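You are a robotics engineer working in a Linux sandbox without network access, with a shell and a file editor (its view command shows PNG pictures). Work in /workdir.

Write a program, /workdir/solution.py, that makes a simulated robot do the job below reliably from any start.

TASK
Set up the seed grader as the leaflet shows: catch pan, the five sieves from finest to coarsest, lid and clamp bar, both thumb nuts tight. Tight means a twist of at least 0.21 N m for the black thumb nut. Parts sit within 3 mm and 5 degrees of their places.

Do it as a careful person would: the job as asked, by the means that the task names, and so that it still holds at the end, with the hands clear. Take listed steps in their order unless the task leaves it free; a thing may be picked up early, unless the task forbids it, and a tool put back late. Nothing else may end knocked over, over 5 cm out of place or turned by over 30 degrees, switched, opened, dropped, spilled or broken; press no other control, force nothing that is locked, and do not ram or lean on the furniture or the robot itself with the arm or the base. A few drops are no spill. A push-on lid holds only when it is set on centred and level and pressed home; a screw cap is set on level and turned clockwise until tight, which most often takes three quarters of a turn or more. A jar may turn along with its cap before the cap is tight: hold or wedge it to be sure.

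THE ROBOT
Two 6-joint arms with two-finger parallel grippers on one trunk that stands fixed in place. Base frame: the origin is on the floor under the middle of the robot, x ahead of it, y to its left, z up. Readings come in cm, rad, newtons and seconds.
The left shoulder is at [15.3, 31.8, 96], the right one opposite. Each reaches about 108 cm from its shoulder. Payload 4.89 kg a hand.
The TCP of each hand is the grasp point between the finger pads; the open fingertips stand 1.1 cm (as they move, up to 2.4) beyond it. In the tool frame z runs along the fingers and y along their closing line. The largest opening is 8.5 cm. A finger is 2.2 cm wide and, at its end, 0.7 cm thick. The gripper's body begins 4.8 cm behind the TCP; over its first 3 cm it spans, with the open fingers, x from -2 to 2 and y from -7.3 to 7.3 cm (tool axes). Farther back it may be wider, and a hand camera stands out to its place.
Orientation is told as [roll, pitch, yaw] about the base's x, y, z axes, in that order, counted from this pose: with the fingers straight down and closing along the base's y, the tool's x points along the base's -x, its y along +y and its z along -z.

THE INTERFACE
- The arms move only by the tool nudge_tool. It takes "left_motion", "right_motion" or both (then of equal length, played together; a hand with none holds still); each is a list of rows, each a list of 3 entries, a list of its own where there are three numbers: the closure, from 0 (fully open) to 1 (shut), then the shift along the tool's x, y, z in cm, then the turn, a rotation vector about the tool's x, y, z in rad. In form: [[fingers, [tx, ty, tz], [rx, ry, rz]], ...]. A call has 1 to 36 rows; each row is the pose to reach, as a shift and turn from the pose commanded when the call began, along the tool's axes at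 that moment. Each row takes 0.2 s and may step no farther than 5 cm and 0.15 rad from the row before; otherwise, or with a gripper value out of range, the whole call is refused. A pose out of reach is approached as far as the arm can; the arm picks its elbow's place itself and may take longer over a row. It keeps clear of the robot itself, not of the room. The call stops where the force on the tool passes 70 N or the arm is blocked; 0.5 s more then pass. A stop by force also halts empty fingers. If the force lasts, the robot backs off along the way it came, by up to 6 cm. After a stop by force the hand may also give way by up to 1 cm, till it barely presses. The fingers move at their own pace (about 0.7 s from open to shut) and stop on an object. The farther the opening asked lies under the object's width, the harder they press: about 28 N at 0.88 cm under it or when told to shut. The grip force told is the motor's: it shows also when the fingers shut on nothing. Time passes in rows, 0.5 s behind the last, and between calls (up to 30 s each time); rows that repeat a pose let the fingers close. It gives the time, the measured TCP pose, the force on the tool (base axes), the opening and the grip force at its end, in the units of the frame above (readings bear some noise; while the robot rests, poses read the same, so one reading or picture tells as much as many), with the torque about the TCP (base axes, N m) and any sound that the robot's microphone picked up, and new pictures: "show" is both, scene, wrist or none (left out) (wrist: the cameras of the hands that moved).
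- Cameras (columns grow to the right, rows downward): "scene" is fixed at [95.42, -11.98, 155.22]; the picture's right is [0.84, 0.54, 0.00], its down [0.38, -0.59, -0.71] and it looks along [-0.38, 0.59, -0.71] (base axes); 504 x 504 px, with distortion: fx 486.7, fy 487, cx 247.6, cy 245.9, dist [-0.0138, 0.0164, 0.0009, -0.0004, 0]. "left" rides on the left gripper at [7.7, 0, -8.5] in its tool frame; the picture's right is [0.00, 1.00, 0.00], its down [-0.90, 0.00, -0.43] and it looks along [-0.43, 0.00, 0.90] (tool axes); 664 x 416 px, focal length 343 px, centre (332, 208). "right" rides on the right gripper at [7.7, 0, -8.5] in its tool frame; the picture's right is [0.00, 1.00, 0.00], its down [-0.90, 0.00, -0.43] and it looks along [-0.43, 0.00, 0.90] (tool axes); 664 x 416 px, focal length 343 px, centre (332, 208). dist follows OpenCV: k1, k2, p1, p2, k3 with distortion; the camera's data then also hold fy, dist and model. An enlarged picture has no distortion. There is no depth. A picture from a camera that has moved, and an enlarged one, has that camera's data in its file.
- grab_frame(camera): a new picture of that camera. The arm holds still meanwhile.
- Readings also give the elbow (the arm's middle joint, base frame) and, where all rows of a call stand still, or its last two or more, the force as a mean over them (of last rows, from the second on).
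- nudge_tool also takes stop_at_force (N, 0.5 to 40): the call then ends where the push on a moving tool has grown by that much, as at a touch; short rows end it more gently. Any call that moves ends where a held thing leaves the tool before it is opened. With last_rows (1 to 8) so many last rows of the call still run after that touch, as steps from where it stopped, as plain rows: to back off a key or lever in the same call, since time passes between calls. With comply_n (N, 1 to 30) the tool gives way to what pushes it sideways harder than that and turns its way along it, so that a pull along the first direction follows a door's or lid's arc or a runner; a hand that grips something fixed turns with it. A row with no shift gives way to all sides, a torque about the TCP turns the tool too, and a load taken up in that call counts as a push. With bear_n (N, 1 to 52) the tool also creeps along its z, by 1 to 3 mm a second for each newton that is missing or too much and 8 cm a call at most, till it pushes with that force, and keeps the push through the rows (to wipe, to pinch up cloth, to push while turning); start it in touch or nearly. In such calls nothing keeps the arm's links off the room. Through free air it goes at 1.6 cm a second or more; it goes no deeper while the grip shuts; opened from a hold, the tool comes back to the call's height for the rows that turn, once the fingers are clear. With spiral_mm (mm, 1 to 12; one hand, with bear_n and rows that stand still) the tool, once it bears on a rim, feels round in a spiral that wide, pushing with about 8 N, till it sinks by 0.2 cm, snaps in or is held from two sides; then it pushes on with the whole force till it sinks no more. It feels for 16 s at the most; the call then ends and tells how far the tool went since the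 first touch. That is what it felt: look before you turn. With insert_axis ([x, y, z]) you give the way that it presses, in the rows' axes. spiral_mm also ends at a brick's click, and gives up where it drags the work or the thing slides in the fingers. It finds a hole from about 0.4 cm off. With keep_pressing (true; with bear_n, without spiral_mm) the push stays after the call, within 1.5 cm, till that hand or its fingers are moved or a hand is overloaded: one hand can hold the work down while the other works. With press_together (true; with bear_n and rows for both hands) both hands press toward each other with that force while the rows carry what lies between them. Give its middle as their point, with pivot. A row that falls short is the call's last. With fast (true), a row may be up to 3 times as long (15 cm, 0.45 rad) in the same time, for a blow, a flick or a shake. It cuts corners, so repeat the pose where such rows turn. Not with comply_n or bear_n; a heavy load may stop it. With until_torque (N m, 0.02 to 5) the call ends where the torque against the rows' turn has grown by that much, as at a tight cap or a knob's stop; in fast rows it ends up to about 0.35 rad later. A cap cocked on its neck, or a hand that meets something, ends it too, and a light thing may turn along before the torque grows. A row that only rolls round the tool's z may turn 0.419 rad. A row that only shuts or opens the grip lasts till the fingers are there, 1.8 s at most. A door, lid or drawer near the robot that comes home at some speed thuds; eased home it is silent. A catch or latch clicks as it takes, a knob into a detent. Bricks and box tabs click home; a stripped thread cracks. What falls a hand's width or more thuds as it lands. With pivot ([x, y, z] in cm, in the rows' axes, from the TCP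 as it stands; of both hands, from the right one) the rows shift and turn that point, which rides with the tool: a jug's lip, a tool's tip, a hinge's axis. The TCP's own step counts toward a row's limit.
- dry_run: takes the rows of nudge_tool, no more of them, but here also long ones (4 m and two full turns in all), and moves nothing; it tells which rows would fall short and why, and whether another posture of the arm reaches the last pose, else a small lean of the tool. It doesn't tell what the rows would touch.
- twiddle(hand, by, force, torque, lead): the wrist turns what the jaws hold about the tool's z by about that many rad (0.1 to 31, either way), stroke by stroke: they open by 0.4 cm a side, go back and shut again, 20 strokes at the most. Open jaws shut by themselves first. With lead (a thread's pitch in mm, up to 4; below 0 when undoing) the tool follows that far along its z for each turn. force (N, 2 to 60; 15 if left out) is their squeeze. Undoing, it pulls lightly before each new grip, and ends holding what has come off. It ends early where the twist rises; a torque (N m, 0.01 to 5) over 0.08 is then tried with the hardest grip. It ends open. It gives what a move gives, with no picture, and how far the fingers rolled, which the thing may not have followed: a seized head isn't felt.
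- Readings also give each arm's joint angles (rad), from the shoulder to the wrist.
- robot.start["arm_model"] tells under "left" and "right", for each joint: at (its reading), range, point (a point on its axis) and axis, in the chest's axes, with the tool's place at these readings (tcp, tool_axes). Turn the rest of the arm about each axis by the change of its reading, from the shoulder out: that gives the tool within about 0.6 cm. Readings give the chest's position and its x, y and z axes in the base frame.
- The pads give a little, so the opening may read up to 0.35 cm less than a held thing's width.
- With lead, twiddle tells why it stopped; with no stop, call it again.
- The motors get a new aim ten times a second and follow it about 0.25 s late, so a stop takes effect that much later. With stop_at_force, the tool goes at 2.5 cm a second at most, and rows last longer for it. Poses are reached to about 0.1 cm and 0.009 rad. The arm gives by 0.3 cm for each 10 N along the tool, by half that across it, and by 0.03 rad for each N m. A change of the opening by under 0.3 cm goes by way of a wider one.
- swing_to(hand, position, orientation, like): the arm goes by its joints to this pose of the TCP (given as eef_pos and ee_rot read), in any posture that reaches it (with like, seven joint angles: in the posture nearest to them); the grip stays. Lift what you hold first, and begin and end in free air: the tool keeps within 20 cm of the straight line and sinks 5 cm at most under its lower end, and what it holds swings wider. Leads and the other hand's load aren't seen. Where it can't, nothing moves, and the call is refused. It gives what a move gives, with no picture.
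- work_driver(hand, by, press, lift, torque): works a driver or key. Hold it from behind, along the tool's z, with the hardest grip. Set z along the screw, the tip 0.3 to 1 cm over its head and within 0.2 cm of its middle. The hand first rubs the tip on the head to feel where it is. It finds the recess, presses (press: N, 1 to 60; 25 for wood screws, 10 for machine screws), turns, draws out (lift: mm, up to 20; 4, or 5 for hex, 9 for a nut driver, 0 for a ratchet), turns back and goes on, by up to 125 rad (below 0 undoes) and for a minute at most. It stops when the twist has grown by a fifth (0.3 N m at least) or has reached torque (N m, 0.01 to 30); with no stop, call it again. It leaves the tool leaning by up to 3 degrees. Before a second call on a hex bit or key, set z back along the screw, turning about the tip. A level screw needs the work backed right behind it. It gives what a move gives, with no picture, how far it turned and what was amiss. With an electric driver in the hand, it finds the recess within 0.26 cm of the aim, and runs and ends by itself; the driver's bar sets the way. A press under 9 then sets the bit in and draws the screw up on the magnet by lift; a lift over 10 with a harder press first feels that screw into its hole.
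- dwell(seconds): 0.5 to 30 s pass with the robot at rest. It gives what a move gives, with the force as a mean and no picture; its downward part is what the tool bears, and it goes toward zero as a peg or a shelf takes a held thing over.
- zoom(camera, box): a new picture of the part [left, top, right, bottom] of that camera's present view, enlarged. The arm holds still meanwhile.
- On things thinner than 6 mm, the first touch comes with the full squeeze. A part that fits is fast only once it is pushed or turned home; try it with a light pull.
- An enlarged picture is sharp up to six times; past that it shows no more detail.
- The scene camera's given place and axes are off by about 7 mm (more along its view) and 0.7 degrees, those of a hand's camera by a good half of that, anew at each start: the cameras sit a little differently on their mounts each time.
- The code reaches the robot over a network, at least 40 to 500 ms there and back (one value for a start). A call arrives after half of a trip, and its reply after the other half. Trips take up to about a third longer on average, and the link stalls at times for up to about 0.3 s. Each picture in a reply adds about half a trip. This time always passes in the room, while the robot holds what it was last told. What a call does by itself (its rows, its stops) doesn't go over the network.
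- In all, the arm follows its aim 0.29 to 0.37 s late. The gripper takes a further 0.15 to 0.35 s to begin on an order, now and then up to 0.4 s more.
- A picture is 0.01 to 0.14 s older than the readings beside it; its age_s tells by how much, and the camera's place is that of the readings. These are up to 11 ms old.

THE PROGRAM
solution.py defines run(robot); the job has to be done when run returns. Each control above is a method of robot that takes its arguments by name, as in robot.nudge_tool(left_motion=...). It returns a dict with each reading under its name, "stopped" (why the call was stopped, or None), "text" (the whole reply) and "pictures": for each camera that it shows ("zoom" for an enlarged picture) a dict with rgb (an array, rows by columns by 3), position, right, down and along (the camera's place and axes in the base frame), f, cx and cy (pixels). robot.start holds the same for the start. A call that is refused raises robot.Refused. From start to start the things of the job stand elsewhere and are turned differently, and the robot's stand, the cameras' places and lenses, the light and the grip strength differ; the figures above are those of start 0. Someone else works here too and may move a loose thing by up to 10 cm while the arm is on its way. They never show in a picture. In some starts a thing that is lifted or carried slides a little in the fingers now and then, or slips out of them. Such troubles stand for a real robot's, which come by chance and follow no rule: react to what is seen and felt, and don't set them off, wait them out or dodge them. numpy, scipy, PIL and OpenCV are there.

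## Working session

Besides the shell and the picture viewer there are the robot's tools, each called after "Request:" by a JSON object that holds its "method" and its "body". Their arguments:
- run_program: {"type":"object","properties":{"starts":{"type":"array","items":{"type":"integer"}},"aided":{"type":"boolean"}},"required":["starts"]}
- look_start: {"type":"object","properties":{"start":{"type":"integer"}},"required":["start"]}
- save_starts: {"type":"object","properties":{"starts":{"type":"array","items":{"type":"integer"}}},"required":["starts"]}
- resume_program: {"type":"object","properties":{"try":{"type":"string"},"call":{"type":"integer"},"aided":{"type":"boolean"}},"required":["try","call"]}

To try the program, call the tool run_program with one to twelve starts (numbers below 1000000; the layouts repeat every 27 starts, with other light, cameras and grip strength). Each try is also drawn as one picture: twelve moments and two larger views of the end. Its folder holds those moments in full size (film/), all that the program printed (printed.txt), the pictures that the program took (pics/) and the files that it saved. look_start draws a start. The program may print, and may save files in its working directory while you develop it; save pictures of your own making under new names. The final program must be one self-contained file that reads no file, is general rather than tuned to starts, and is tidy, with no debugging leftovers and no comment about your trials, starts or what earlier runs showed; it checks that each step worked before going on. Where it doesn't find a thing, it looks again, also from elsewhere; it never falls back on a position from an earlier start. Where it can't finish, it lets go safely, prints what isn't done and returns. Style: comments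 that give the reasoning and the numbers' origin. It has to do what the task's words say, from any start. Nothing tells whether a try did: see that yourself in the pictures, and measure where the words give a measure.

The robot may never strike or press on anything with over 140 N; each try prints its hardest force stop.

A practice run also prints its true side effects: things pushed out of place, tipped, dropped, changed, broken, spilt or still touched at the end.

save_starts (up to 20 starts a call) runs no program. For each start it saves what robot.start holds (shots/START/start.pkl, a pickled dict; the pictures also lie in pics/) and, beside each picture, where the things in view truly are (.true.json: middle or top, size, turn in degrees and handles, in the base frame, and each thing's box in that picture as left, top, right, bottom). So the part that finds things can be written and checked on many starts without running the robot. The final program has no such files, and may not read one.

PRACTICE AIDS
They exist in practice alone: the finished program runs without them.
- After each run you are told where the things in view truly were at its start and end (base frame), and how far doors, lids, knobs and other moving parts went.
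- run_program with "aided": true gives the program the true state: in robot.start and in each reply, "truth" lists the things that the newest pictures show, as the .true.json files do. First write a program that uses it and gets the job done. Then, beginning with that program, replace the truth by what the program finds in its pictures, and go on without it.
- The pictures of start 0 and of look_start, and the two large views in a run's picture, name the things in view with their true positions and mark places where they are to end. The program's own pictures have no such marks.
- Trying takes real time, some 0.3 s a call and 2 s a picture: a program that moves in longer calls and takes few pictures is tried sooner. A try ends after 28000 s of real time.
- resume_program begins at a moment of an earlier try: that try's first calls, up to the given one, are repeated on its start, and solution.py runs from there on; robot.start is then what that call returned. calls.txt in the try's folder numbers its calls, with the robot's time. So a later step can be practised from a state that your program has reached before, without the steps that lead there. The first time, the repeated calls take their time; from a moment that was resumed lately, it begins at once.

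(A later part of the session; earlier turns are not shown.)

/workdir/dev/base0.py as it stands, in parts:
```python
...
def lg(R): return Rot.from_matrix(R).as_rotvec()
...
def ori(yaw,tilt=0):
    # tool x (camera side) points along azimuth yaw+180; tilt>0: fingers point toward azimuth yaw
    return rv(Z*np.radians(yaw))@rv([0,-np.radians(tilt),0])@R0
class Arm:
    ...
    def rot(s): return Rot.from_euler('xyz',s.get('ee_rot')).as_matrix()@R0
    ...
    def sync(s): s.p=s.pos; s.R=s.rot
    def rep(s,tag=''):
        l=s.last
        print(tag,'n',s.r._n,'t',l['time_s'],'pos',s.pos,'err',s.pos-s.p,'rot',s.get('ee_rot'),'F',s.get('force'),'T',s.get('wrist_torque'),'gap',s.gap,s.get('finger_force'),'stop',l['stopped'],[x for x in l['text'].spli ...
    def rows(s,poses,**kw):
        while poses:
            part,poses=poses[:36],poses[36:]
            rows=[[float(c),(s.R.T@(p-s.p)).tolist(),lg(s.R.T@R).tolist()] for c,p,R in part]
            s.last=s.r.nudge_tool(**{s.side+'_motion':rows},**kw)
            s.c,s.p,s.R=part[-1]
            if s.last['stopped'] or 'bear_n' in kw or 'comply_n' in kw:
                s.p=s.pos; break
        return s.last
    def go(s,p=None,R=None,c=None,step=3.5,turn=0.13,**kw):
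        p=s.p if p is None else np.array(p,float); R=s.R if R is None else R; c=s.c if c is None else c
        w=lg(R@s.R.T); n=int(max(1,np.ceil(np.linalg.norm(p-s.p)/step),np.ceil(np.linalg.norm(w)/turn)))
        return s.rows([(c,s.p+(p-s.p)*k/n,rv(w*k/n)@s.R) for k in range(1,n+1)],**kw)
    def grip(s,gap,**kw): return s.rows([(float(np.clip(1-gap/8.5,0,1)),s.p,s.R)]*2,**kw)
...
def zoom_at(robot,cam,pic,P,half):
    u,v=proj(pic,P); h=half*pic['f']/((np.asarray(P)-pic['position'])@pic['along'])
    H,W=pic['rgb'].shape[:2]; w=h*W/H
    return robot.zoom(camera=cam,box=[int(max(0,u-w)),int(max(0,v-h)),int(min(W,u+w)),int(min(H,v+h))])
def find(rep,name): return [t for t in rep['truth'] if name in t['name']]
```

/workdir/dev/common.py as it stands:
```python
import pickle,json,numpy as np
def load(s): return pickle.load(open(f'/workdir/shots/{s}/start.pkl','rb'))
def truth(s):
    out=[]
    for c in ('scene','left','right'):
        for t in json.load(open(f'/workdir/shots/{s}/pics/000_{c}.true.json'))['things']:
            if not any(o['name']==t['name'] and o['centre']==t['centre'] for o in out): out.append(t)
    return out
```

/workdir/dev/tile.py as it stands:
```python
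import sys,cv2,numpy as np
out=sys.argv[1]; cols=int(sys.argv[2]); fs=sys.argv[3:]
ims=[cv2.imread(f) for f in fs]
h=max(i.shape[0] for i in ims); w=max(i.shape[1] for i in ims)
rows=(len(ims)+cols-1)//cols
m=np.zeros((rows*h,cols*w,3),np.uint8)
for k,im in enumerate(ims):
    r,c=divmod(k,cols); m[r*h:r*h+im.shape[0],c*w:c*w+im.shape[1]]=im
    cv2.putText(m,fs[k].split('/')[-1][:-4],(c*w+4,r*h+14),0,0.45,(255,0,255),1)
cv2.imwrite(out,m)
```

```bash
cd /workdir; ls runs/005_start2/pics/*.png; cd runs/005_start2/pics; python3 ../../../dev/tile.py ../../../dev/t.png 3 $(ls *zoom.png | sed -n '2,7p');  python3 ../../../dev/tile.py ../../../dev/t2.png 2 $(ls *left.png | tail -4); cat $(ls *left.json | sed -n '2,3p')
```

```text
runs/005_start2/pics/000_left.png
runs/005_start2/pics/000_right.png
runs/005_start2/pics/000_scene.png
runs/005_start2/pics/005_zoom.png
runs/005_start2/pics/007_zoom.png
runs/005_start2/pics/009_zoom.png
runs/005_start2/pics/012_zoom.png
runs/005_start2/pics/013_zoom.png
runs/005_start2/pics/014_left.png
runs/005_start2/pics/018_zoom.png
runs/005_start2/pics/019_zoom.png
runs/005_start2/pics/020_left.png
runs/005_start2/pics/025_left.png
runs/005_start2/pics/029_left.png
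runs/005_start2/pics/033_left.png
runs/005_start2/pics/037_left.png
{"position": [49.7, 44.58, 111.12], "right": [0.8731, 0.4875, 0.0029], "down": [0.2638, -0.4773, 0.8382], "along": [0.41, -0.7311, -0.5453], "f": 343.4, "cx": 332.0, "cy": 208.0, "age_s": 0.045}{"position": [46.15, 35.18, 115.22], "right": [-0.4129, 0.7486, -0.5188], "down": [0.6787, 0.6327, 0.3729], "along": [0.6074, -0.1982, -0.7694], "f": 343.4, "cx": 332.0, "cy": 208.0, "age_s": 0.035}
```

View /workdir/dev/t.png

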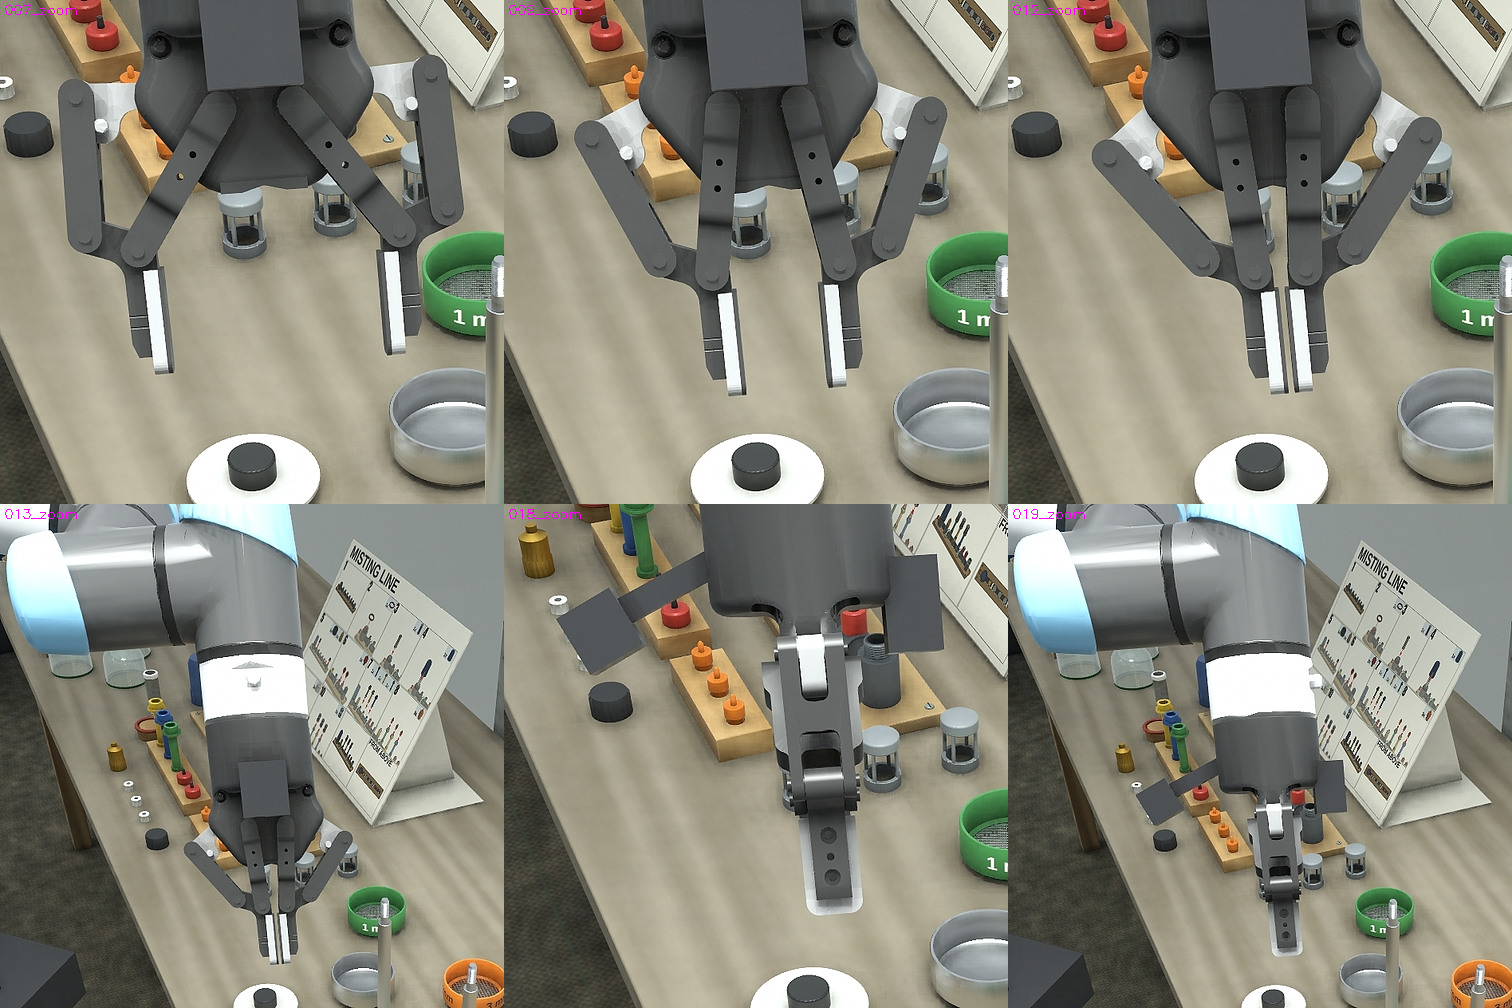

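View /workdir/dev/t2.png

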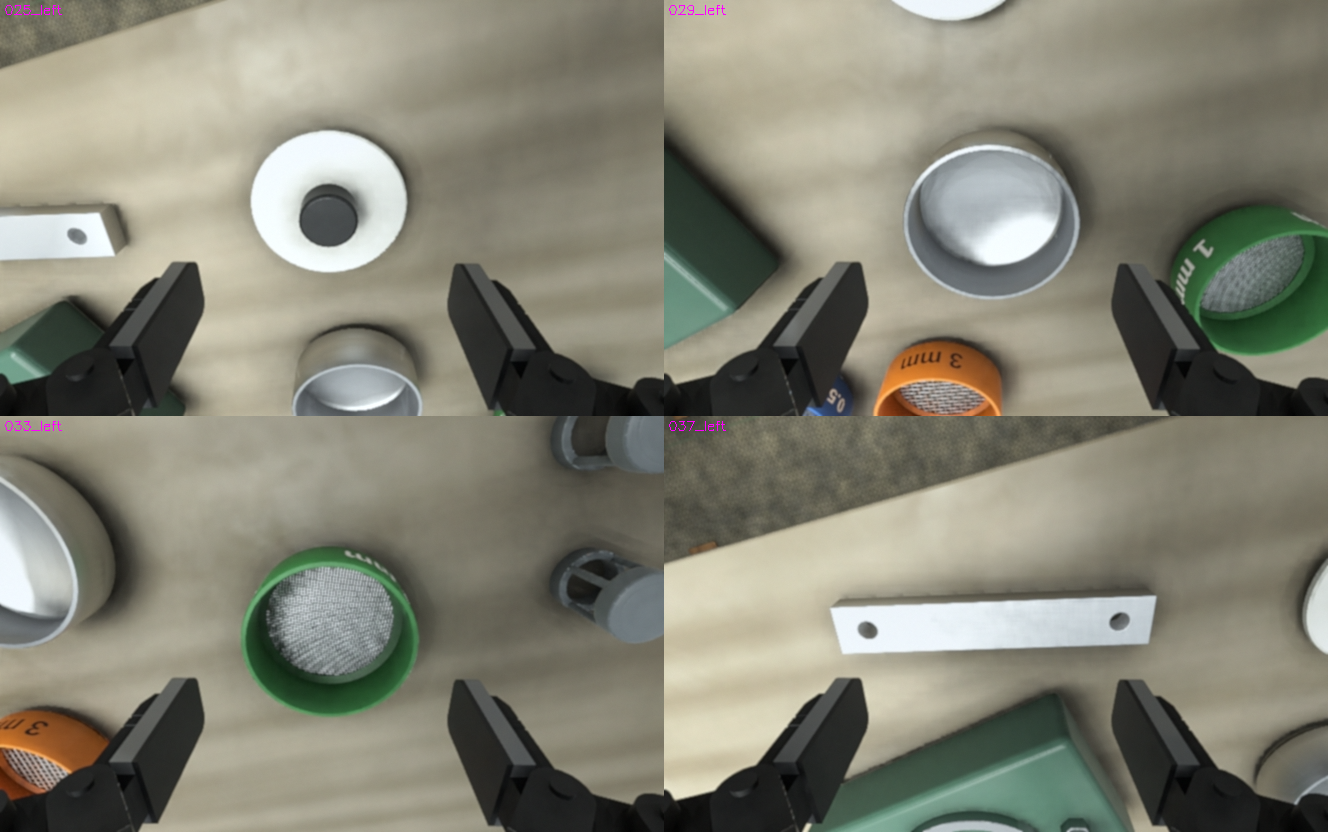

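```bash
cd /workdir; cat runs/005_start2/calls.txt | sed -n 8,16p; cat >> dev/common.py <<'E'
import cv2
def pic(path):
    path=path.replace('.png','')
    d=json.load(open(path+'.json')); d={k:(np.array(v) if isinstance(v,list) else v) for k,v in d.items()}
    d['rgb']=cv2.imread(path+'.png')[...,::-1].copy(); return d
def proj(pic,P):
    d=np.asarray(P,float)-pic['position']; z=d@pic['along']
    return np.stack([pic['cx']+pic['f']*(d@pic['right'])/z,pic['cy']+pic['f']*(d@pic['down'])/z],-1)
def rect(p,o,a,b,ra,rb,k=40,grid=True):
    u=np.arange(ra[0],ra[1],1/k); v=np.arange(rb[0],rb[1],1/k)
    P=np.asarray(o)+u[None,:,None]*np.asarray(a)+v[:,None,None]*np.asarray(b)
    m=proj(p,P).astype(np.float32); im=cv2.remap(p['rgb'],m[...,0],m[...,1],cv2.INTER_CUBIC)
    if grid:
        ov=im.copy()
        for x in range(int(np.ceil(ra[0])),int(ra[1])+1):
            X=int(round((x-ra[0])*k)); cv2.line(ov,(X,0),(X,im.shape[0]),(0,255,255),1)
        for y in range(int(np.ceil(rb[0])),int(rb[1])+1):
            Y=int(round((y-rb[0])*k)); cv2.line(ov,(0,Y),(im.shape[1],Y),(0,255,255),1)
        im=cv2.addWeighted(im,0.7,ov,0.3,0)
        for x in range(int(np.ceil(ra[0])),int(ra[1])+1): cv2.putText(im,str(x),(int((x-ra[0])*k)+2,12),0,0.4,(255,0,0),1)
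        for y in range(int(np.ceil(rb[0])),int(rb[1])+1): cv2.putText(im,str(y),(2,int((y-rb[0])*k)-2),0,0.4,(255,0,0),1)
    return im
def save(path,im): cv2.imwrite(path,im[...,::-1] if im.ndim==3 else im)
E
python3 - <<'E'
import sys; sys.path.insert(0,'dev')
from common import *
d='runs/005_start2/pics/'
R1=np.array([[-0.415,0.874,0.253],[0.746,0.486,-0.455],[-0.52,0,-0.854]]);p1=np.array([55.02,34.95,107.91])
R2=np.array([[-0.874,-0.415,0.253],[-0.486,0.746,-0.455],[0,-0.52,-0.854]]);p2=np.array([54.99,35.02,108.03])
off=R1[:,1]*0.55+R1[:,2]*-0.85
a=rect(pic(d+'007_zoom'),p1+off,R1[:,1],R1[:,2],(-8,8),(-14,3))
b=rect(pic(d+'018_zoom'),p2+off,R2[:,0],R2[:,2],(-7,12),(-14,3))
save('dev/t.png',np.hstack([a,b]))
E
```

```text
8 8.4 s zoom
9 10.3 s nudge_tool
10 10.4 s zoom
11 10.4 s zoom
12 10.6 s grab_frame
13 12.4 s nudge_tool
14 15.7 s nudge_tool
15 15.8 s zoom
16 15.9 s zoom
```

View /workdir/dev/t.png

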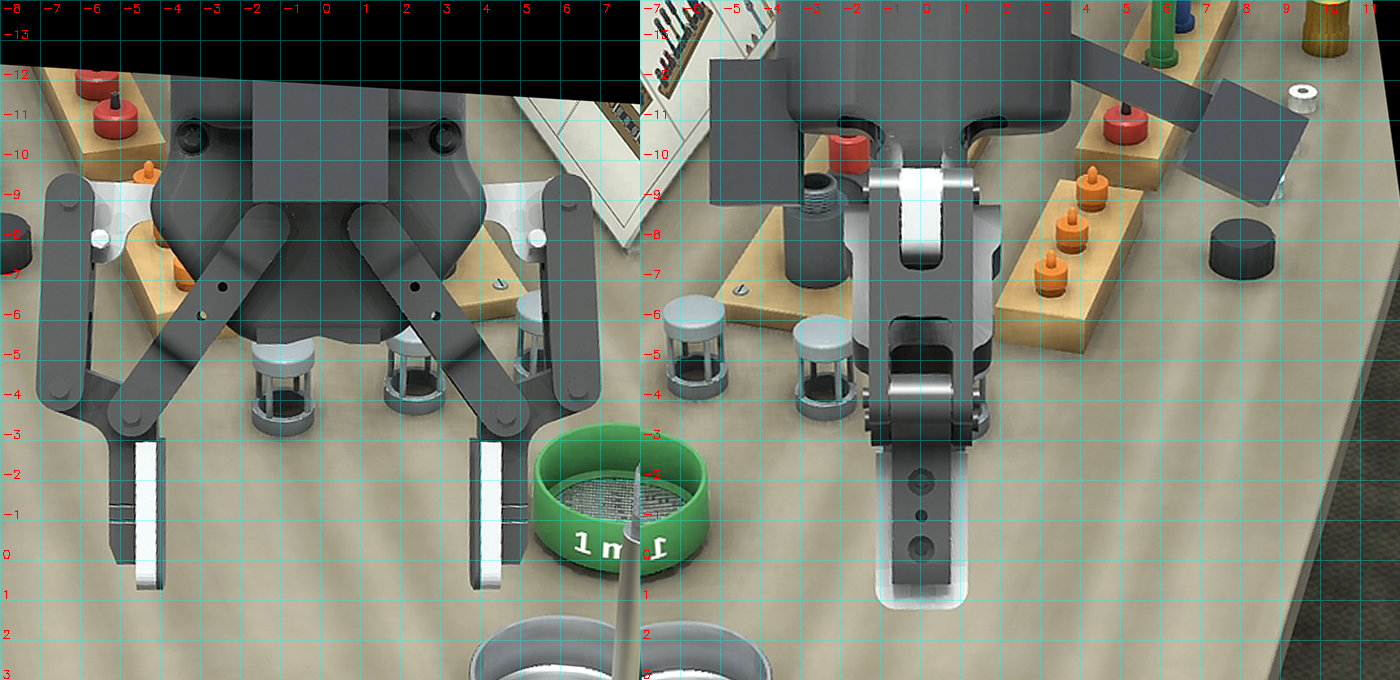

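```bash
cd /workdir; cat dev/base0.py > solution.py; cat >> solution.py <<'E'
def run(robot):
    L=Arm(robot,'left'); S=robot.start['pictures']['scene']; T=robot.start
    st=find(T,'stand')[0]; C=np.array(st['centre']); 
    L.go([45,52,112])
    yaw=st['yaw']-180+50
    L.go([C[0],C[1],106],ori(yaw),show='wrist'); L.rep()
    L.go([C[0],C[1],106],ori(yaw+40),show='wrist'); L.rep()
    zoom_at(robot,'scene',S,L.pos-8*L.R[:,2],12)
    zoom_at(robot,'scene',S,[C[0],C[1],97],9)
    zoom_at(robot,'scene',S,[C[0],C[1],78],9)
    L.go([C[0],C[1],106],ori(yaw))
    L.go([C[0],C[1],86],show='wrist'); L.rep()
    L.go([C[0],C[1],106])
    top=78.5
    for name in ('pan','blue','green'):
        c=np.array(find(T,name)[0]['centre'])
        L.go([c[0],c[1],106],ori(60))
        L.go([c[0],c[1],82]); 
        L.go([c[0],c[1],76.6],stop_at_force=8); L.rep(name)
        L.grip(6.9,show='wrist'); L.rep('grip'); print(find(L.last,name))
        L.go([c[0],c[1],106]); L.go([C[0],C[1],106],ori(yaw))
        if name!='green':
            L.go([C[0],C[1],110],ori(-75,50))
            zoom_at(robot,'scene',S,L.pos,7)
            L.go([C[0],C[1],106],ori(yaw))
        L.go([C[0],C[1],top+2.6+1.5],show='wrist'); L.rep('above'); print(find(L.last,name))
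        L.go([C[0],C[1],top+2.6-3],step=0.15,stop_at_force=4,show='wrist'); L.rep('touch'); print(find(L.last,name))
        L.rows([(L.c,L.p,L.R)]*6,bear_n=15,spiral_mm=4,show='wrist'); L.rep('spiral'); print(find(L.last,name))
        L.grip(8.5,show='wrist'); L.rep('open'); t=find(L.last,name)[0]; print(t, find(L.last,'stand')); top=t['foot_top_z'][1]
        L.go([C[0],C[1],106])
E
```

```text
(no output)
```

Request:
{"method": "run_program", "body": {"starts": [2], "aided": true}}

```text
start 2: the program ran to its end; ended at 133 s after 48 calls; force stops 1, the hardest at 70 N; side effects: none; picture: runs/006_start2/film.png
truly, at the start (base frame, cm): seed grader stand middle [62.1, 50.4, 86.6], turned 149.0 degrees; catch pan middle [48.6, 67.8, 75.6], turned -65.0 degrees; blue sieve middle [68.2, 63.4, 75.6], turned 129.0 degrees; green sieve middle [44.9, 81.7, 75.6], turned 22.0 degrees; yellow sieve middle [82.2, 32.8, 75.6], turned 51.0 degrees; orange sieve middle [61.8, 71.6, 75.6], turned -54.0 degrees; red sieve middle [88.8, 44.7, 75.6], turned -92.0 degrees; white sieve lid middle [38.9, 60.2, 75.2], turned 94.0 degrees; clamp bar middle [50.0, 44.5, 74.6], turned -57.0 degrees; black thumb nut middle [77.6, 41.8, 74.9], turned -151.0 degrees; black thumb nut middle [71.7, 27.9, 74.9], turned -104.0 degrees; grey cage middle [27.6, 82.0, 76.1], turned -45.0 degrees
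truly, at the end (base frame, cm): seed grader stand middle [62.1, 50.4, 86.6], turned 149.0 degrees; catch pan middle [62.1, 50.4, 80.0], turned -100.0 degrees; blue sieve middle [67.5, 63.7, 75.6], turned 129.0 degrees; green sieve middle [44.9, 81.7, 75.6], turned 22.0 degrees; yellow sieve middle [82.2, 32.8, 75.6], turned 51.0 degrees; orange sieve middle [61.8, 71.6, 75.6], turned -54.0 degrees; red sieve middle [88.8, 44.7, 75.6], turned -92.0 degrees; white sieve lid middle [38.9, 60.2, 75.2], turned 94.0 degrees; clamp bar middle [50.0, 44.5, 74.6], turned -57.0 degrees; black thumb nut middle [77.6, 41.8, 74.9], turned -151.0 degrees; black thumb nut middle [71.7, 27.9, 74.9], turned -104.0 degrees; leaflet middle [94.1, 67.0, 87.3], turned -38.0 degrees
 'size': [7.8, 7.8, 3.2], 'yaw': 22.0, 'tilt': 0, 'foot_top_z': [74.0, 77.2]}]
above n 45 t 110.0 pos [62.26 50.2  83.69] err [0. 0. 0.] rot [0.113, -0.028, 0.422] F [-1.6, -0.2, 3.8] T [-0.13, -0.03, -0.04] gap 6.94 0.2 stop stopped in row 8 (left hand): the force on the tool passed its limit at 70 N (the readings are from after the stop); the commanded pose is now the measured one ["left joints allow a turn about the tool's z of: [3.142, -2.967]", 'stops so far: 1, the hardest at 70 N', 'stopped in row 8 (left hand): the force on the tool passed its limit at 70 N (the readings are from after the stop); the commanded pose is now the measured one']
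[{'name': 'green sieve', 'centre': [44.9, 81.7, 75.6], 'size': [7.8, 7.8, 3.2], 'yaw': 22.0, 'tilt': 0, 'foot_top_z': [74.0, 77.2]}]
touch n 46 t 111.3 pos [62.3  50.18 83.68] err [0. 0. 0.] rot [0.112, -0.028, 0.421] F [-0.8, -0.6, 4.5] T [-0.18, -0.02, -0.01] gap 6.94 1.0 stop stopped in row 4 (left hand): the force on the tool changed by as much as was asked; the commanded pose now lies on the row's line, as far along as the tool got ["left joints allow a turn about the tool's z of: [3.142, -2.967]", 'stops so far: 1, the hardest at 70 N', "stopped in row 4 (left hand): the force on the tool changed by as much as was asked; the commanded pose now lies on the row's line, as far along as the tool got"]
[{'name': 'green sieve', 'centre': [44.9, 81.7, 75.6], 'size': [7.8, 7.8, 3.2], 'yaw': 22.0, 'tilt': 0, 'foot_top_z': [74.0, 77.2]}]
spiral n 47 t 129.0 pos [62.43 49.76 82.68] err [0. 0. 0.] rot [0.126, -0.031, 0.444] F [-1.3, -0.7, 7.7] T [0.25, 0.18, 0.07] gap 6.94 2.7 stop None ["left joints allow a turn about the tool's z of: [3.142, -2.793]", 'the left tool went since the first touch: [0.06, -0.32, -0.1]', 'stops so far: 1, the hardest at 70 N']
[{'name': 'green sieve', 'centre': [44.9, 81.7, 75.6], 'size': [7.8, 7.8, 3.2], 'yaw': 22.0, 'tilt': 0, 'foot_top_z': [74.0, 77.2]}]
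open n 48 t 131.1 pos [62.4  49.78 82.64] err [-0.03  0.02 -0.04] rot [0.122, -0.029, 0.444] F [-0.2, -0.4, 0.6] T [0.02, -0.02, -0.01] gap 8.51 0.1 stop None ["left joints allow a turn about the tool's z of: [3.142, -2.793]", 'stops so far: 1, the hardest at 70 N']
{'name': 'green sieve', 'centre': [44.9, 81.7, 75.6], 'size': [7.8, 7.8, 3.2], 'yaw': 22.0, 'tilt': 0, 'foot_top_z': [74.0, 77.2]} [{'name': 'seed grader stand', 'centre': [62.1, 50.4, 86.6], 'size': [17.0, 11.5, 25.2], 'yaw': 149.0, 'tilt': 0, 'foot_top_z': [74.0, 99.2]}]
```

```bash
cd /workdir; sed -i "s/if not x.startswith(('left_','right_','chest','time_s'))/if not x.startswith(('left_','right_','chest','time_s','left joints','right joints','stop'))/; s/'stop',l\['stopped'\]/'stop',(l['stopped'] or '')[:75]/" dev/base0.py; sed -i "s/^def find(rep,name): .*/def find(rep,name): return [t for t in rep['truth'] if name in t['name']]\ndef tr(rep,name): print('   ',[(t['name'][:6],t['centre'],t['yaw'],t['tilt']) for t in find(rep,name)])/" dev/base0.py
cut -c1-190 runs/006_start2/printed.txt | head -24; cd runs/006_start2/pics; ls *.png | tr '\n' ' '; python3 ../../../dev/tile.py ../../../dev/t.png 2 $(ls *zoom.png | head -4);  python3 ../../../dev/tile.py ../../../dev/t2.png 2 $(ls *left.png | sed -n '2,7p')
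```

```text
 n 3 t 4.2 pos [ 62.02  50.42 106.01] err [-0.08  0.02  0.01] rot [0.004, -0.002, 0.333] F [-0.3, 0.1, 0.4] T [0.01, 0.0, 0.04] gap 8.54 0.0 stop None ["left joints allow a turn about the to
 n 4 t 7.0 pos [ 62.05  50.35 106.03] err [-0.05 -0.05  0.03] rot [-0.002, -0.002, 1.028] F [-0.2, -0.7, -0.3] T [0.03, 0.0, 0.01] gap 8.54 0.1 stop None ["left joints allow a turn about the
 n 9 t 11.0 pos [62.06 50.4  85.96] err [-0.04  0.   -0.04] rot [-0.002, -0.002, 0.332] F [0.7, 0.3, 0.1] T [0.01, -0.03, 0.03] gap 8.54 0.0 stop None ["left joints allow a turn about the to
pan n 13 t 19.9 pos [48.63 67.81 76.68] err [0.03 0.01 0.08] rot [-0.005, 0.0, 1.045] F [0.3, -0.4, 0.9] T [0.02, -0.01, 0.0] gap 8.54 0.0 stop None ["left joints allow a turn about the tool
grip n 14 t 22.0 pos [48.64 67.82 76.68] err [0.04 0.02 0.08] rot [-0.004, 0.0, 1.045] F [1.0, 0.2, 0.7] T [0.0, 0.0, 0.0] gap 7.79 34.5 stop None ["left joints allow a turn about the tool's
[{'name': 'catch pan', 'centre': [48.6, 67.8, 75.6], 'size': [7.8, 7.8, 3.2], 'yaw': -65.0, 'tilt': 0, 'foot_top_z': [74.0, 77.2]}]
above n 20 t 35.7 pos [62.09 50.41 82.63] err [-0.01  0.01  0.03] rot [0.004, -0.002, 0.328] F [1.4, 0.3, -0.3] T [0.03, -0.01, -0.03] gap 7.79 34.7 stop None ["left joints allow a turn abou
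[{'name': 'catch pan', 'centre': [62.0, 50.4, 81.6], 'size': [7.8, 7.8, 3.2], 'yaw': -106.0, 'tilt': 0, 'foot_top_z': [79.9, 83.2]}]
touch n 21 t 39.0 pos [62.1  50.42 81.12] err [0. 0. 0.] rot [0.002, -0.002, 0.328] F [0.2, 0.3, 0.1] T [-0.06, -0.02, 0.01] gap 7.79 34.1 stop stopped in row 13 (left hand): the force on th
[{'name': 'catch pan', 'centre': [62.0, 50.4, 80.1], 'size': [7.8, 7.8, 3.2], 'yaw': -106.0, 'tilt': 0, 'foot_top_z': [78.4, 81.7]}]
spiral n 22 t 55.4 pos [62.34 50.49 80.85] err [0. 0. 0.] rot [0.011, 0.032, 0.394] F [0.0, -0.1, 2.1] T [-0.07, -0.09, 0.01] gap 7.79 34.6 stop stopped in row 6 (left hand): it sank and bea
[{'name': 'catch pan', 'centre': [62.2, 50.4, 80.0], 'size': [7.8, 7.8, 3.2], 'yaw': -102.0, 'tilt': 0, 'foot_top_z': [78.4, 81.6]}]
open n 23 t 56.9 pos [62.38 50.5  80.78] err [ 0.04  0.01 -0.07] rot [0.011, 0.032, 0.394] F [0.6, -0.4, 0.2] T [0.01, -0.03, 0.01] gap 8.56 0.0 stop None ["left joints allow a turn about th
{'name': 'catch pan', 'centre': [62.2, 50.4, 80.0], 'size': [7.8, 7.8, 3.2], 'yaw': -102.0, 'tilt': 0, 'foot_top_z': [78.4, 81.6]} [{'name': 'seed grader stand', 'centre': [62.1, 50.4, 86.6]
blue n 27 t 65.6 pos [67.39 63.82 78.37] err [0. 0. 0.] rot [0.023, 0.014, 1.113] F [0.1, 0.1, 1.8] T [-0.03, -0.08, 0.02] gap 8.56 0.5 stop stopped in row 2 (left hand): the force on the to
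grip n 28 t 67.0 pos [67.53 63.82 78.81] err [0.14 0.   0.44] rot [0.017, 0.018, 1.112] F [1.6, -0.1, 8.5] T [-0.11, -0.33, 0.01] gap 7.04 3.3 stop None ["left joints allow a turn about the 
[{'name': 'blue sieve', 'centre': [67.6, 63.7, 75.6], 'size': [7.8, 7.8, 3.2], 'yaw': 129.0, 'tilt': 1, 'foot_top_z': [74.0, 77.3]}]
above n 34 t 79.4 pos [63.22 50.05 86.06] err [ 1.12 -0.35  0.36] rot [0.007, 0.035, 0.394] F [-0.2, -0.1, 0.6] T [0.01, 0.03, -0.01] gap 6.92 0.1 stop None ["left joints allow a turn about 
[{'name': 'blue sieve', 'centre': [67.5, 63.7, 75.6], 'size': [7.8, 7.8, 3.2], 'yaw': 129.0, 'tilt': 0, 'foot_top_z': [74.0, 77.2]}]
touch n 35 t 84.6 pos [63.15 49.96 83.26] err [0. 0. 0.] rot [0.009, 0.035, 0.394] F [0.1, 0.2, 0.9] T [0.04, 0.0, -0.01] gap 6.94 0.7 stop stopped in row 23 (left hand): the force on the to
[{'name': 'blue sieve', 'centre': [67.5, 63.7, 75.6], 'size': [7.8, 7.8, 3.2], 'yaw': 129.0, 'tilt': 0, 'foot_top_z': [74.0, 77.2]}]
spiral n 36 t 89.3 pos [62.96 50.12 82.13] err [0. 0. 0.] rot [0.122, -0.037, 0.426] F [0.8, -1.7, 3.7] T [0.06, 0.04, 0.05] gap 6.93 0.3 stop stopped in row 6 (left hand): it sank and bears
[{'name': 'blue sieve', 'centre': [67.5, 63.7, 75.6], 'size': [7.8, 7.8, 3.2], 'yaw': 129.0, 'tilt': 0, 'foot_top_z': [74.0, 77.2]}]
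open n 37 t 90.8 pos [63.   50.25 82.03] err [ 0.04  0.13 -0.1 ] rot [0.124, -0.037, 0.428] F [-0.1, -0.3, 1.0] T [-0.02, -0.11, 0.01] gap 8.52 0.6 stop None ["left joints allow a turn about
000_left.png 000_right.png 000_scene.png 002_left.png 003_left.png 005_zoom.png 006_zoom.png 007_zoom.png 009_left.png 016_left.png 021_zoom.png 024_left.png 025_left.png 027_left.png 029_left.png 035_left.png 041_zoom.png 043_left.png 045_left.png 047_left.png 048_left.png 055_left.png 059_left.png 060_left.png 062_left.png 064_left.png 
```

View /workdir/dev/t.png

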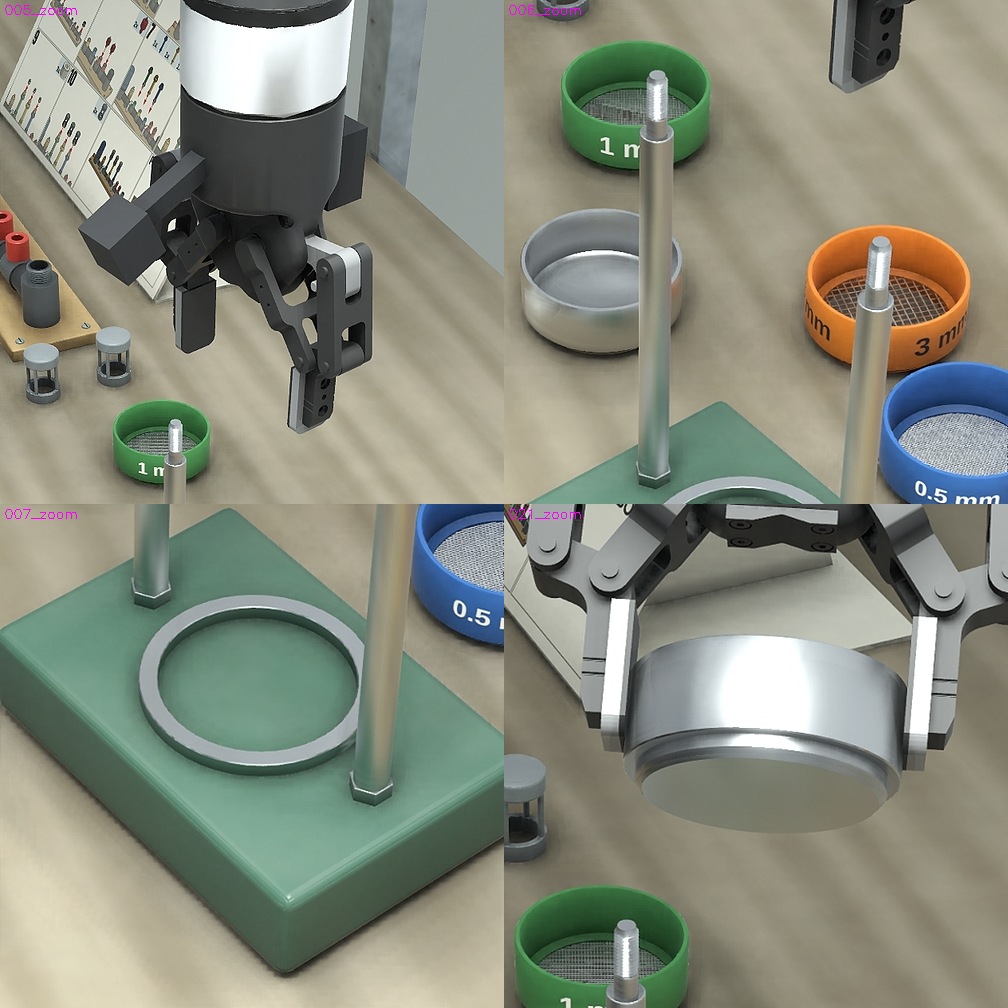

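View /workdir/dev/t2.png

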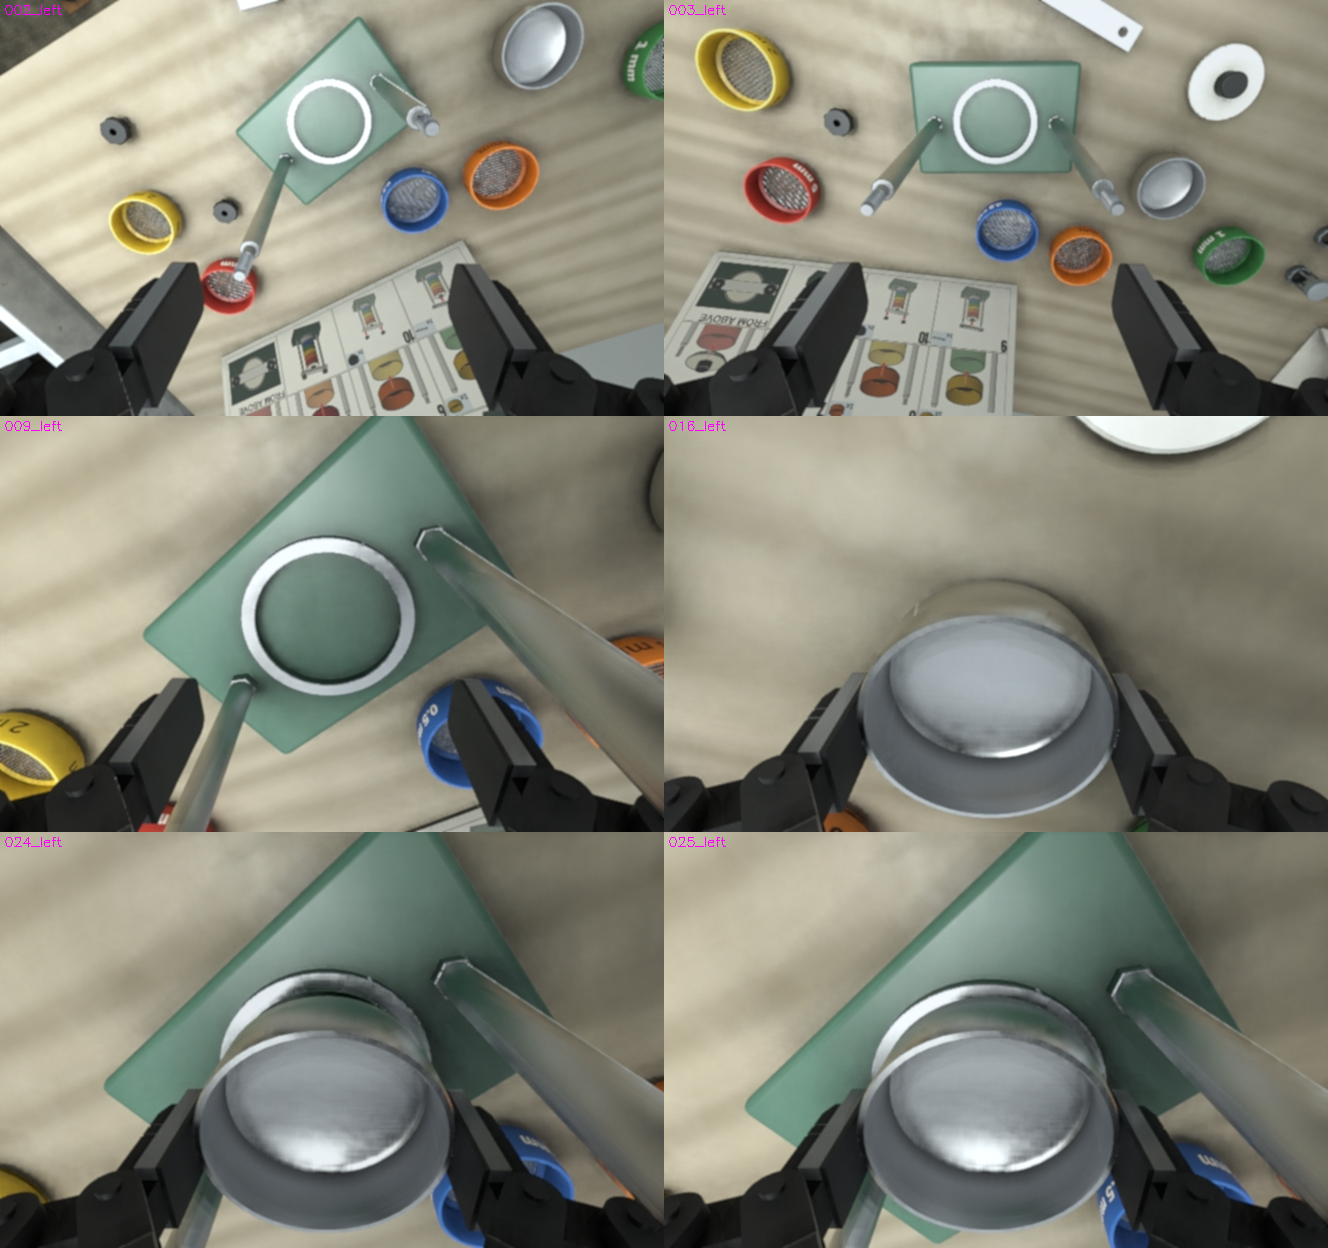

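```bash
cd /workdir; python3 - <<'E'
import sys; sys.path.insert(0,'dev')
from common import *
a=np.radians(149);u=np.array([np.cos(a),np.sin(a),0]);v=np.array([np.sin(a),-np.cos(a),0])
A=rect(pic('runs/006_start2/pics/009_left'),[62.1,50.4,78.8],u,v,(-9,9),(-6,6),50)
a=np.radians(-57);u2=np.array([np.cos(a),np.sin(a),0]);v2=np.array([np.sin(a),-np.cos(a),0])
B=rect(pic('runs/005_start2/pics/037_left'),[50,44.5,75.2],u2,v2,(-9,9),(-2,2),50)
C=rect(pic('runs/006_start2/pics/006_zoom'),[62.1,50.4,99.2],u,[0,0,-1],(4,9),(-2,6),100)
save('dev/t.png',np.hstack([np.vstack([A,B]),C]))
E
sed -i "s/s.p=s.pos; break/s.sync(); break/" dev/base0.py
cat >> dev/base0.py <<'E'
def fine(A,p,R,n=3,**kw):
    p=np.array(p,float); A.go(p,R)
    for i in range(n):
        if np.linalg.norm(A.pos-p)<0.04 and np.linalg.norm(lg(A.rot@R.T))<0.006: break
        A.sync(); A.go(p,R)
    A.sync(); A.R=R
E
cat dev/base0.py > solution.py; cat >> solution.py <<'E'
def run(robot):
    L=Arm(robot,'left'); S=robot.start['pictures']['scene']; T=robot.start
    st=find(T,'stand')[0]; C=np.array(st['centre']); 
    L.go([45,52,112])
    yaw=st['yaw']-180+45
    top=78.8
    for name in ('pan','blue','green','yellow','orange s','red','lid'):
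        c=np.array(find(T,name)[0]['centre'])
        L.go([c[0],c[1],106],ori(60))
        fine(L,[c[0],c[1],81],ori(60))
        h=3.3 if name=='lid' else 2.6
        L.go([c[0],c[1],74+h],stop_at_force=8)
        L.grip(1.5 if name=='lid' else 6.9); L.rep('grip '+name)
        L.go([c[0],c[1],106]); L.go([C[0],C[1],106],ori(yaw))
        if name in ('blue','lid'):
            L.go([C[0],C[1],110],ori(-72,36))
            zoom_at(robot,'scene',S,L.pos,7)
            L.go([C[0],C[1],106],ori(yaw))
        fine(L,[C[0],C[1],top+h+0.7],ori(yaw)); 
        L.go([C[0],C[1],top+h-2],step=0.15,stop_at_force=4,show='wrist'); L.rep('touch'); tr(L.last,name)
        L.go(L.p-Z*1.5,step=0.1,stop_at_force=20,show='wrist'); L.rep('press'); tr(L.last,name)
        L.grip(8.5,show='wrist');  t=find(L.last,name)[0]; print(t['foot_top_z']); top=t['foot_top_z'][1]
        L.go([C[0],C[1],106])
    r=robot.grab_frame(camera='left'); print(find(r,'leaflet'))
    zoom_at(robot,'scene',S,[C[0],C[1],95],10)
    L.go([C[0],C[1],107],show='both'); L.rep()
E
```

```text
(no output)
```

View /workdir/dev/t.png

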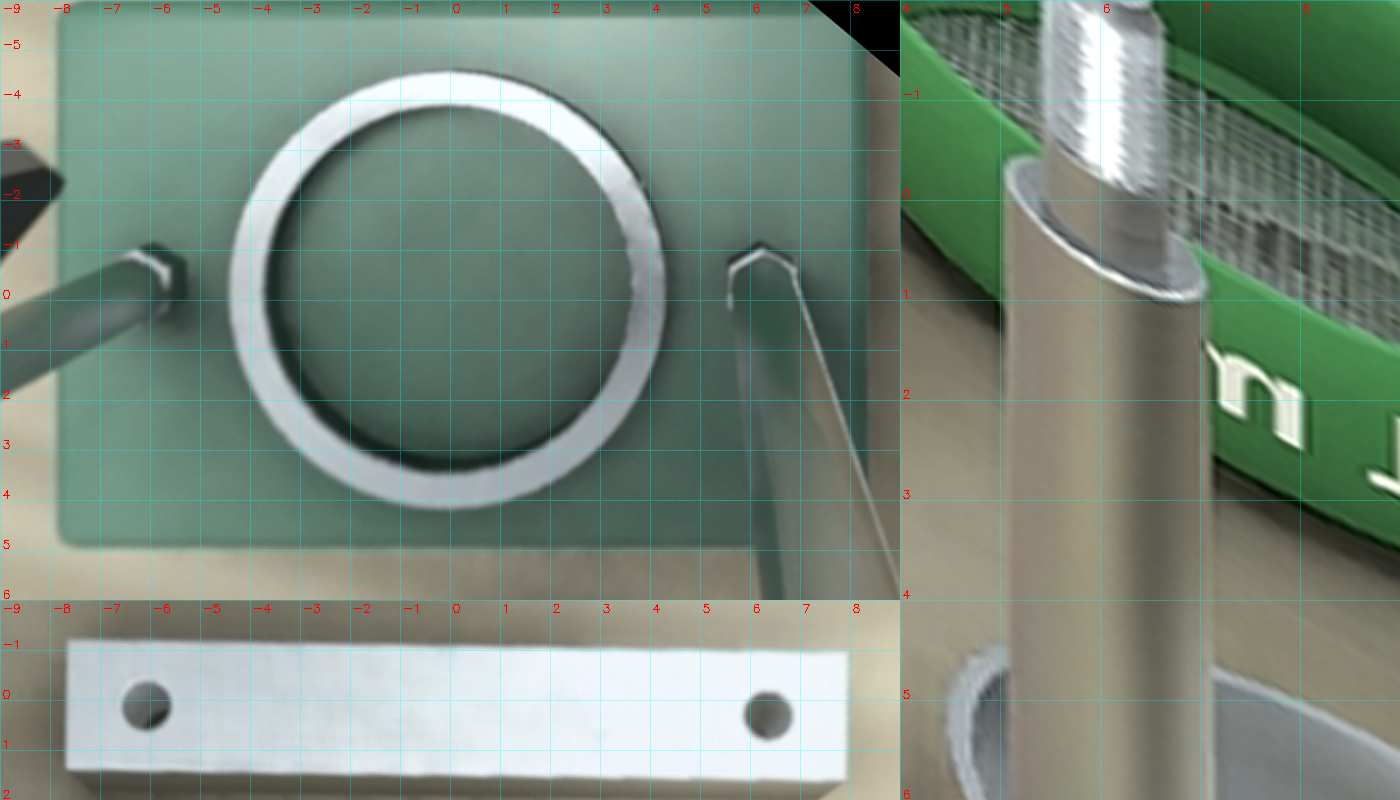

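Request:
{"method": "run_program", "body": {"starts": [2], "aided": true}}

```text
start 2: the program ran to its end; ended at 229 s after 125 calls; force stops 4, the hardest at 107 N; side effects: none; picture: runs/007_start2/film.png
truly, at the start (base frame, cm): seed grader stand middle [62.1, 50.4, 86.6], turned 149.0 degrees; catch pan middle [48.6, 67.8, 75.6], turned -65.0 degrees; blue sieve middle [68.2, 63.4, 75.6], turned 129.0 degrees; green sieve middle [44.9, 81.7, 75.6], turned 22.0 degrees; yellow sieve middle [82.2, 32.8, 75.6], turned 51.0 degrees; orange sieve middle [61.8, 71.6, 75.6], turned -54.0 degrees; red sieve middle [88.8, 44.7, 75.6], turned -92.0 degrees; white sieve lid middle [38.9, 60.2, 75.2], turned 94.0 degrees; clamp bar middle [50.0, 44.5, 74.6], turned -57.0 degrees; black thumb nut middle [77.6, 41.8, 74.9], turned -151.0 degrees; black thumb nut middle [71.7, 27.9, 74.9], turned -104.0 degrees; grey cage middle [27.6, 82.0, 76.1], turned -45.0 degrees
truly, at the end (base frame, cm): seed grader stand middle [62.1, 50.4, 86.6], turned 149.0 degrees; catch pan middle [62.1, 50.4, 80.0], turned -113.0 degrees; blue sieve middle [61.9, 50.4, 82.9], turned 81.0 degrees; green sieve middle [62.3, 50.5, 85.5], turned -28.0 degrees; yellow sieve middle [89.1, 26.9, 75.6], turned 50.0 degrees; orange sieve middle [62.8, 50.5, 88.0], turned -104.0 degrees; red sieve middle [63.3, 50.5, 90.6], turned -139.0 degrees; white sieve lid middle [63.3, 50.6, 93.1], turned 51.0 degrees; clamp bar middle [50.0, 44.5, 74.6], turned -57.0 degrees; black thumb nut middle [77.6, 41.8, 74.9], turned -151.0 degrees; black thumb nut middle [71.7, 27.9, 74.9], turned -104.0 degrees; leaflet middle [94.1, 67.0, 87.3], turned -38.0 degrees
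 -2.5, 6.9] T [-0.07, 0.05, 0.01] gap 8.34 32.8 stop stopped in row 3 (left hand): the force on the tool changed by as much as w ['hardest press of base, trunk or arm so far: 80 N']
    [('orange', [63.0, 50.6, 88.0], -104.0, 11)]
press n 88 t 158.4 pos [62.95 50.63 85.96] err [0. 0. 0.] rot [-0.003, -0.037, 0.246] F [-2.1, -3.5, 6.1] T [-0.07, 0.03, -0.02] gap 8.34 33.1 stop stopped in row 10 (left hand): the force on the tool changed by as much as  ['hardest press of base, trunk or arm so far: 80 N']
    [('orange', [63.0, 50.6, 88.0], -105.0, 11)]
[85.7, 90.4]
grip red n 97 t 174.3 pos [88.86 44.71 76.65] err [0.06 0.01 0.05] rot [-0.003, 0.0, 1.049] F [-0.1, 0.4, 0.2] T [0.01, -0.01, 0.0] gap 7.72 34.0 stop  ['hardest press of base, trunk or arm so far: 80 N']
touch n 102 t 183.9 pos [62.19 50.41 92.79] err [0. 0. 0.] rot [-0.002, -0.002, 0.243] F [-0.8, 0.1, 0.8] T [0.0, 0.05, 0.01] gap 7.72 35.1 stop stopped in row 9 (left hand): the force on the tool changed by as much as w ['hardest press of base, trunk or arm so far: 80 N']
    [('red si', [62.1, 50.4, 91.8], -138.0, 0)]
press n 103 t 187.6 pos [62.35 50.46 92.28] err [0.16 0.05 0.99] rot [0.012, -0.004, 0.243] F [0.4, -0.5, 20.5] T [0.32, 0.29, 0.0] gap 7.72 34.7 stop  ['hardest press of base, trunk or arm so far: 80 N']
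    [('red si', [62.3, 50.5, 91.3], -138.0, 8)]
[87.6, 94.3]
grip lid n 110 t 201.5 pos [38.91 60.18 77.35] err [ 0.01 -0.02  0.05] rot [-0.004, -0.002, 1.047] F [1.0, 0.2, 0.6] T [0.01, 0.04, -0.03] gap 2.72 34.7 stop  ['hardest press of base, trunk or arm so far: 80 N']
touch n 120 t 219.8 pos [62.09 50.44 96.94] err [0. 0. 0.] rot [0.005, 0.0, 0.248] F [-0.5, -0.3, 0.4] T [-0.02, 0.03, -0.03] gap 2.72 34.9 stop stopped in row 12 (left hand): the force on the tool changed by as much as  ['hardest press of base, trunk or arm so far: 80 N']
    [('white ', [62.1, 50.4, 94.8], 48.0, 0)]
press n 121 t 223.5 pos [62.1  50.43 95.85] err [ 0.01 -0.01  0.41] rot [0.009, 0.002, 0.248] F [-0.3, 0.0, 8.9] T [0.01, 0.23, -0.02] gap 2.72 34.8 stop  ['hardest press of base, trunk or arm so far: 80 N']
    [('white ', [62.1, 50.4, 93.7], 48.0, 3)]
[90.3, 95.9]
[{'name': 'leaflet', 'centre': [94.1, 67.0, 87.3], 'size': [42.0, 19.3, 26.5], 'yaw': -38.0, 'tilt': 0, 'foot_top_z': [74.0, 100.5]}]
 n 126 t 228.9 pos [ 62.1   50.3  106.99] err [ 0.   -0.1  -0.01] rot [0.006, 0.0, 0.248] F [-0.5, -0.9, -1.1] T [-0.03, 0.01, 0.0] gap 8.51 0.0 stop  ['hardest press of base, trunk or arm so far: 80 N']
```

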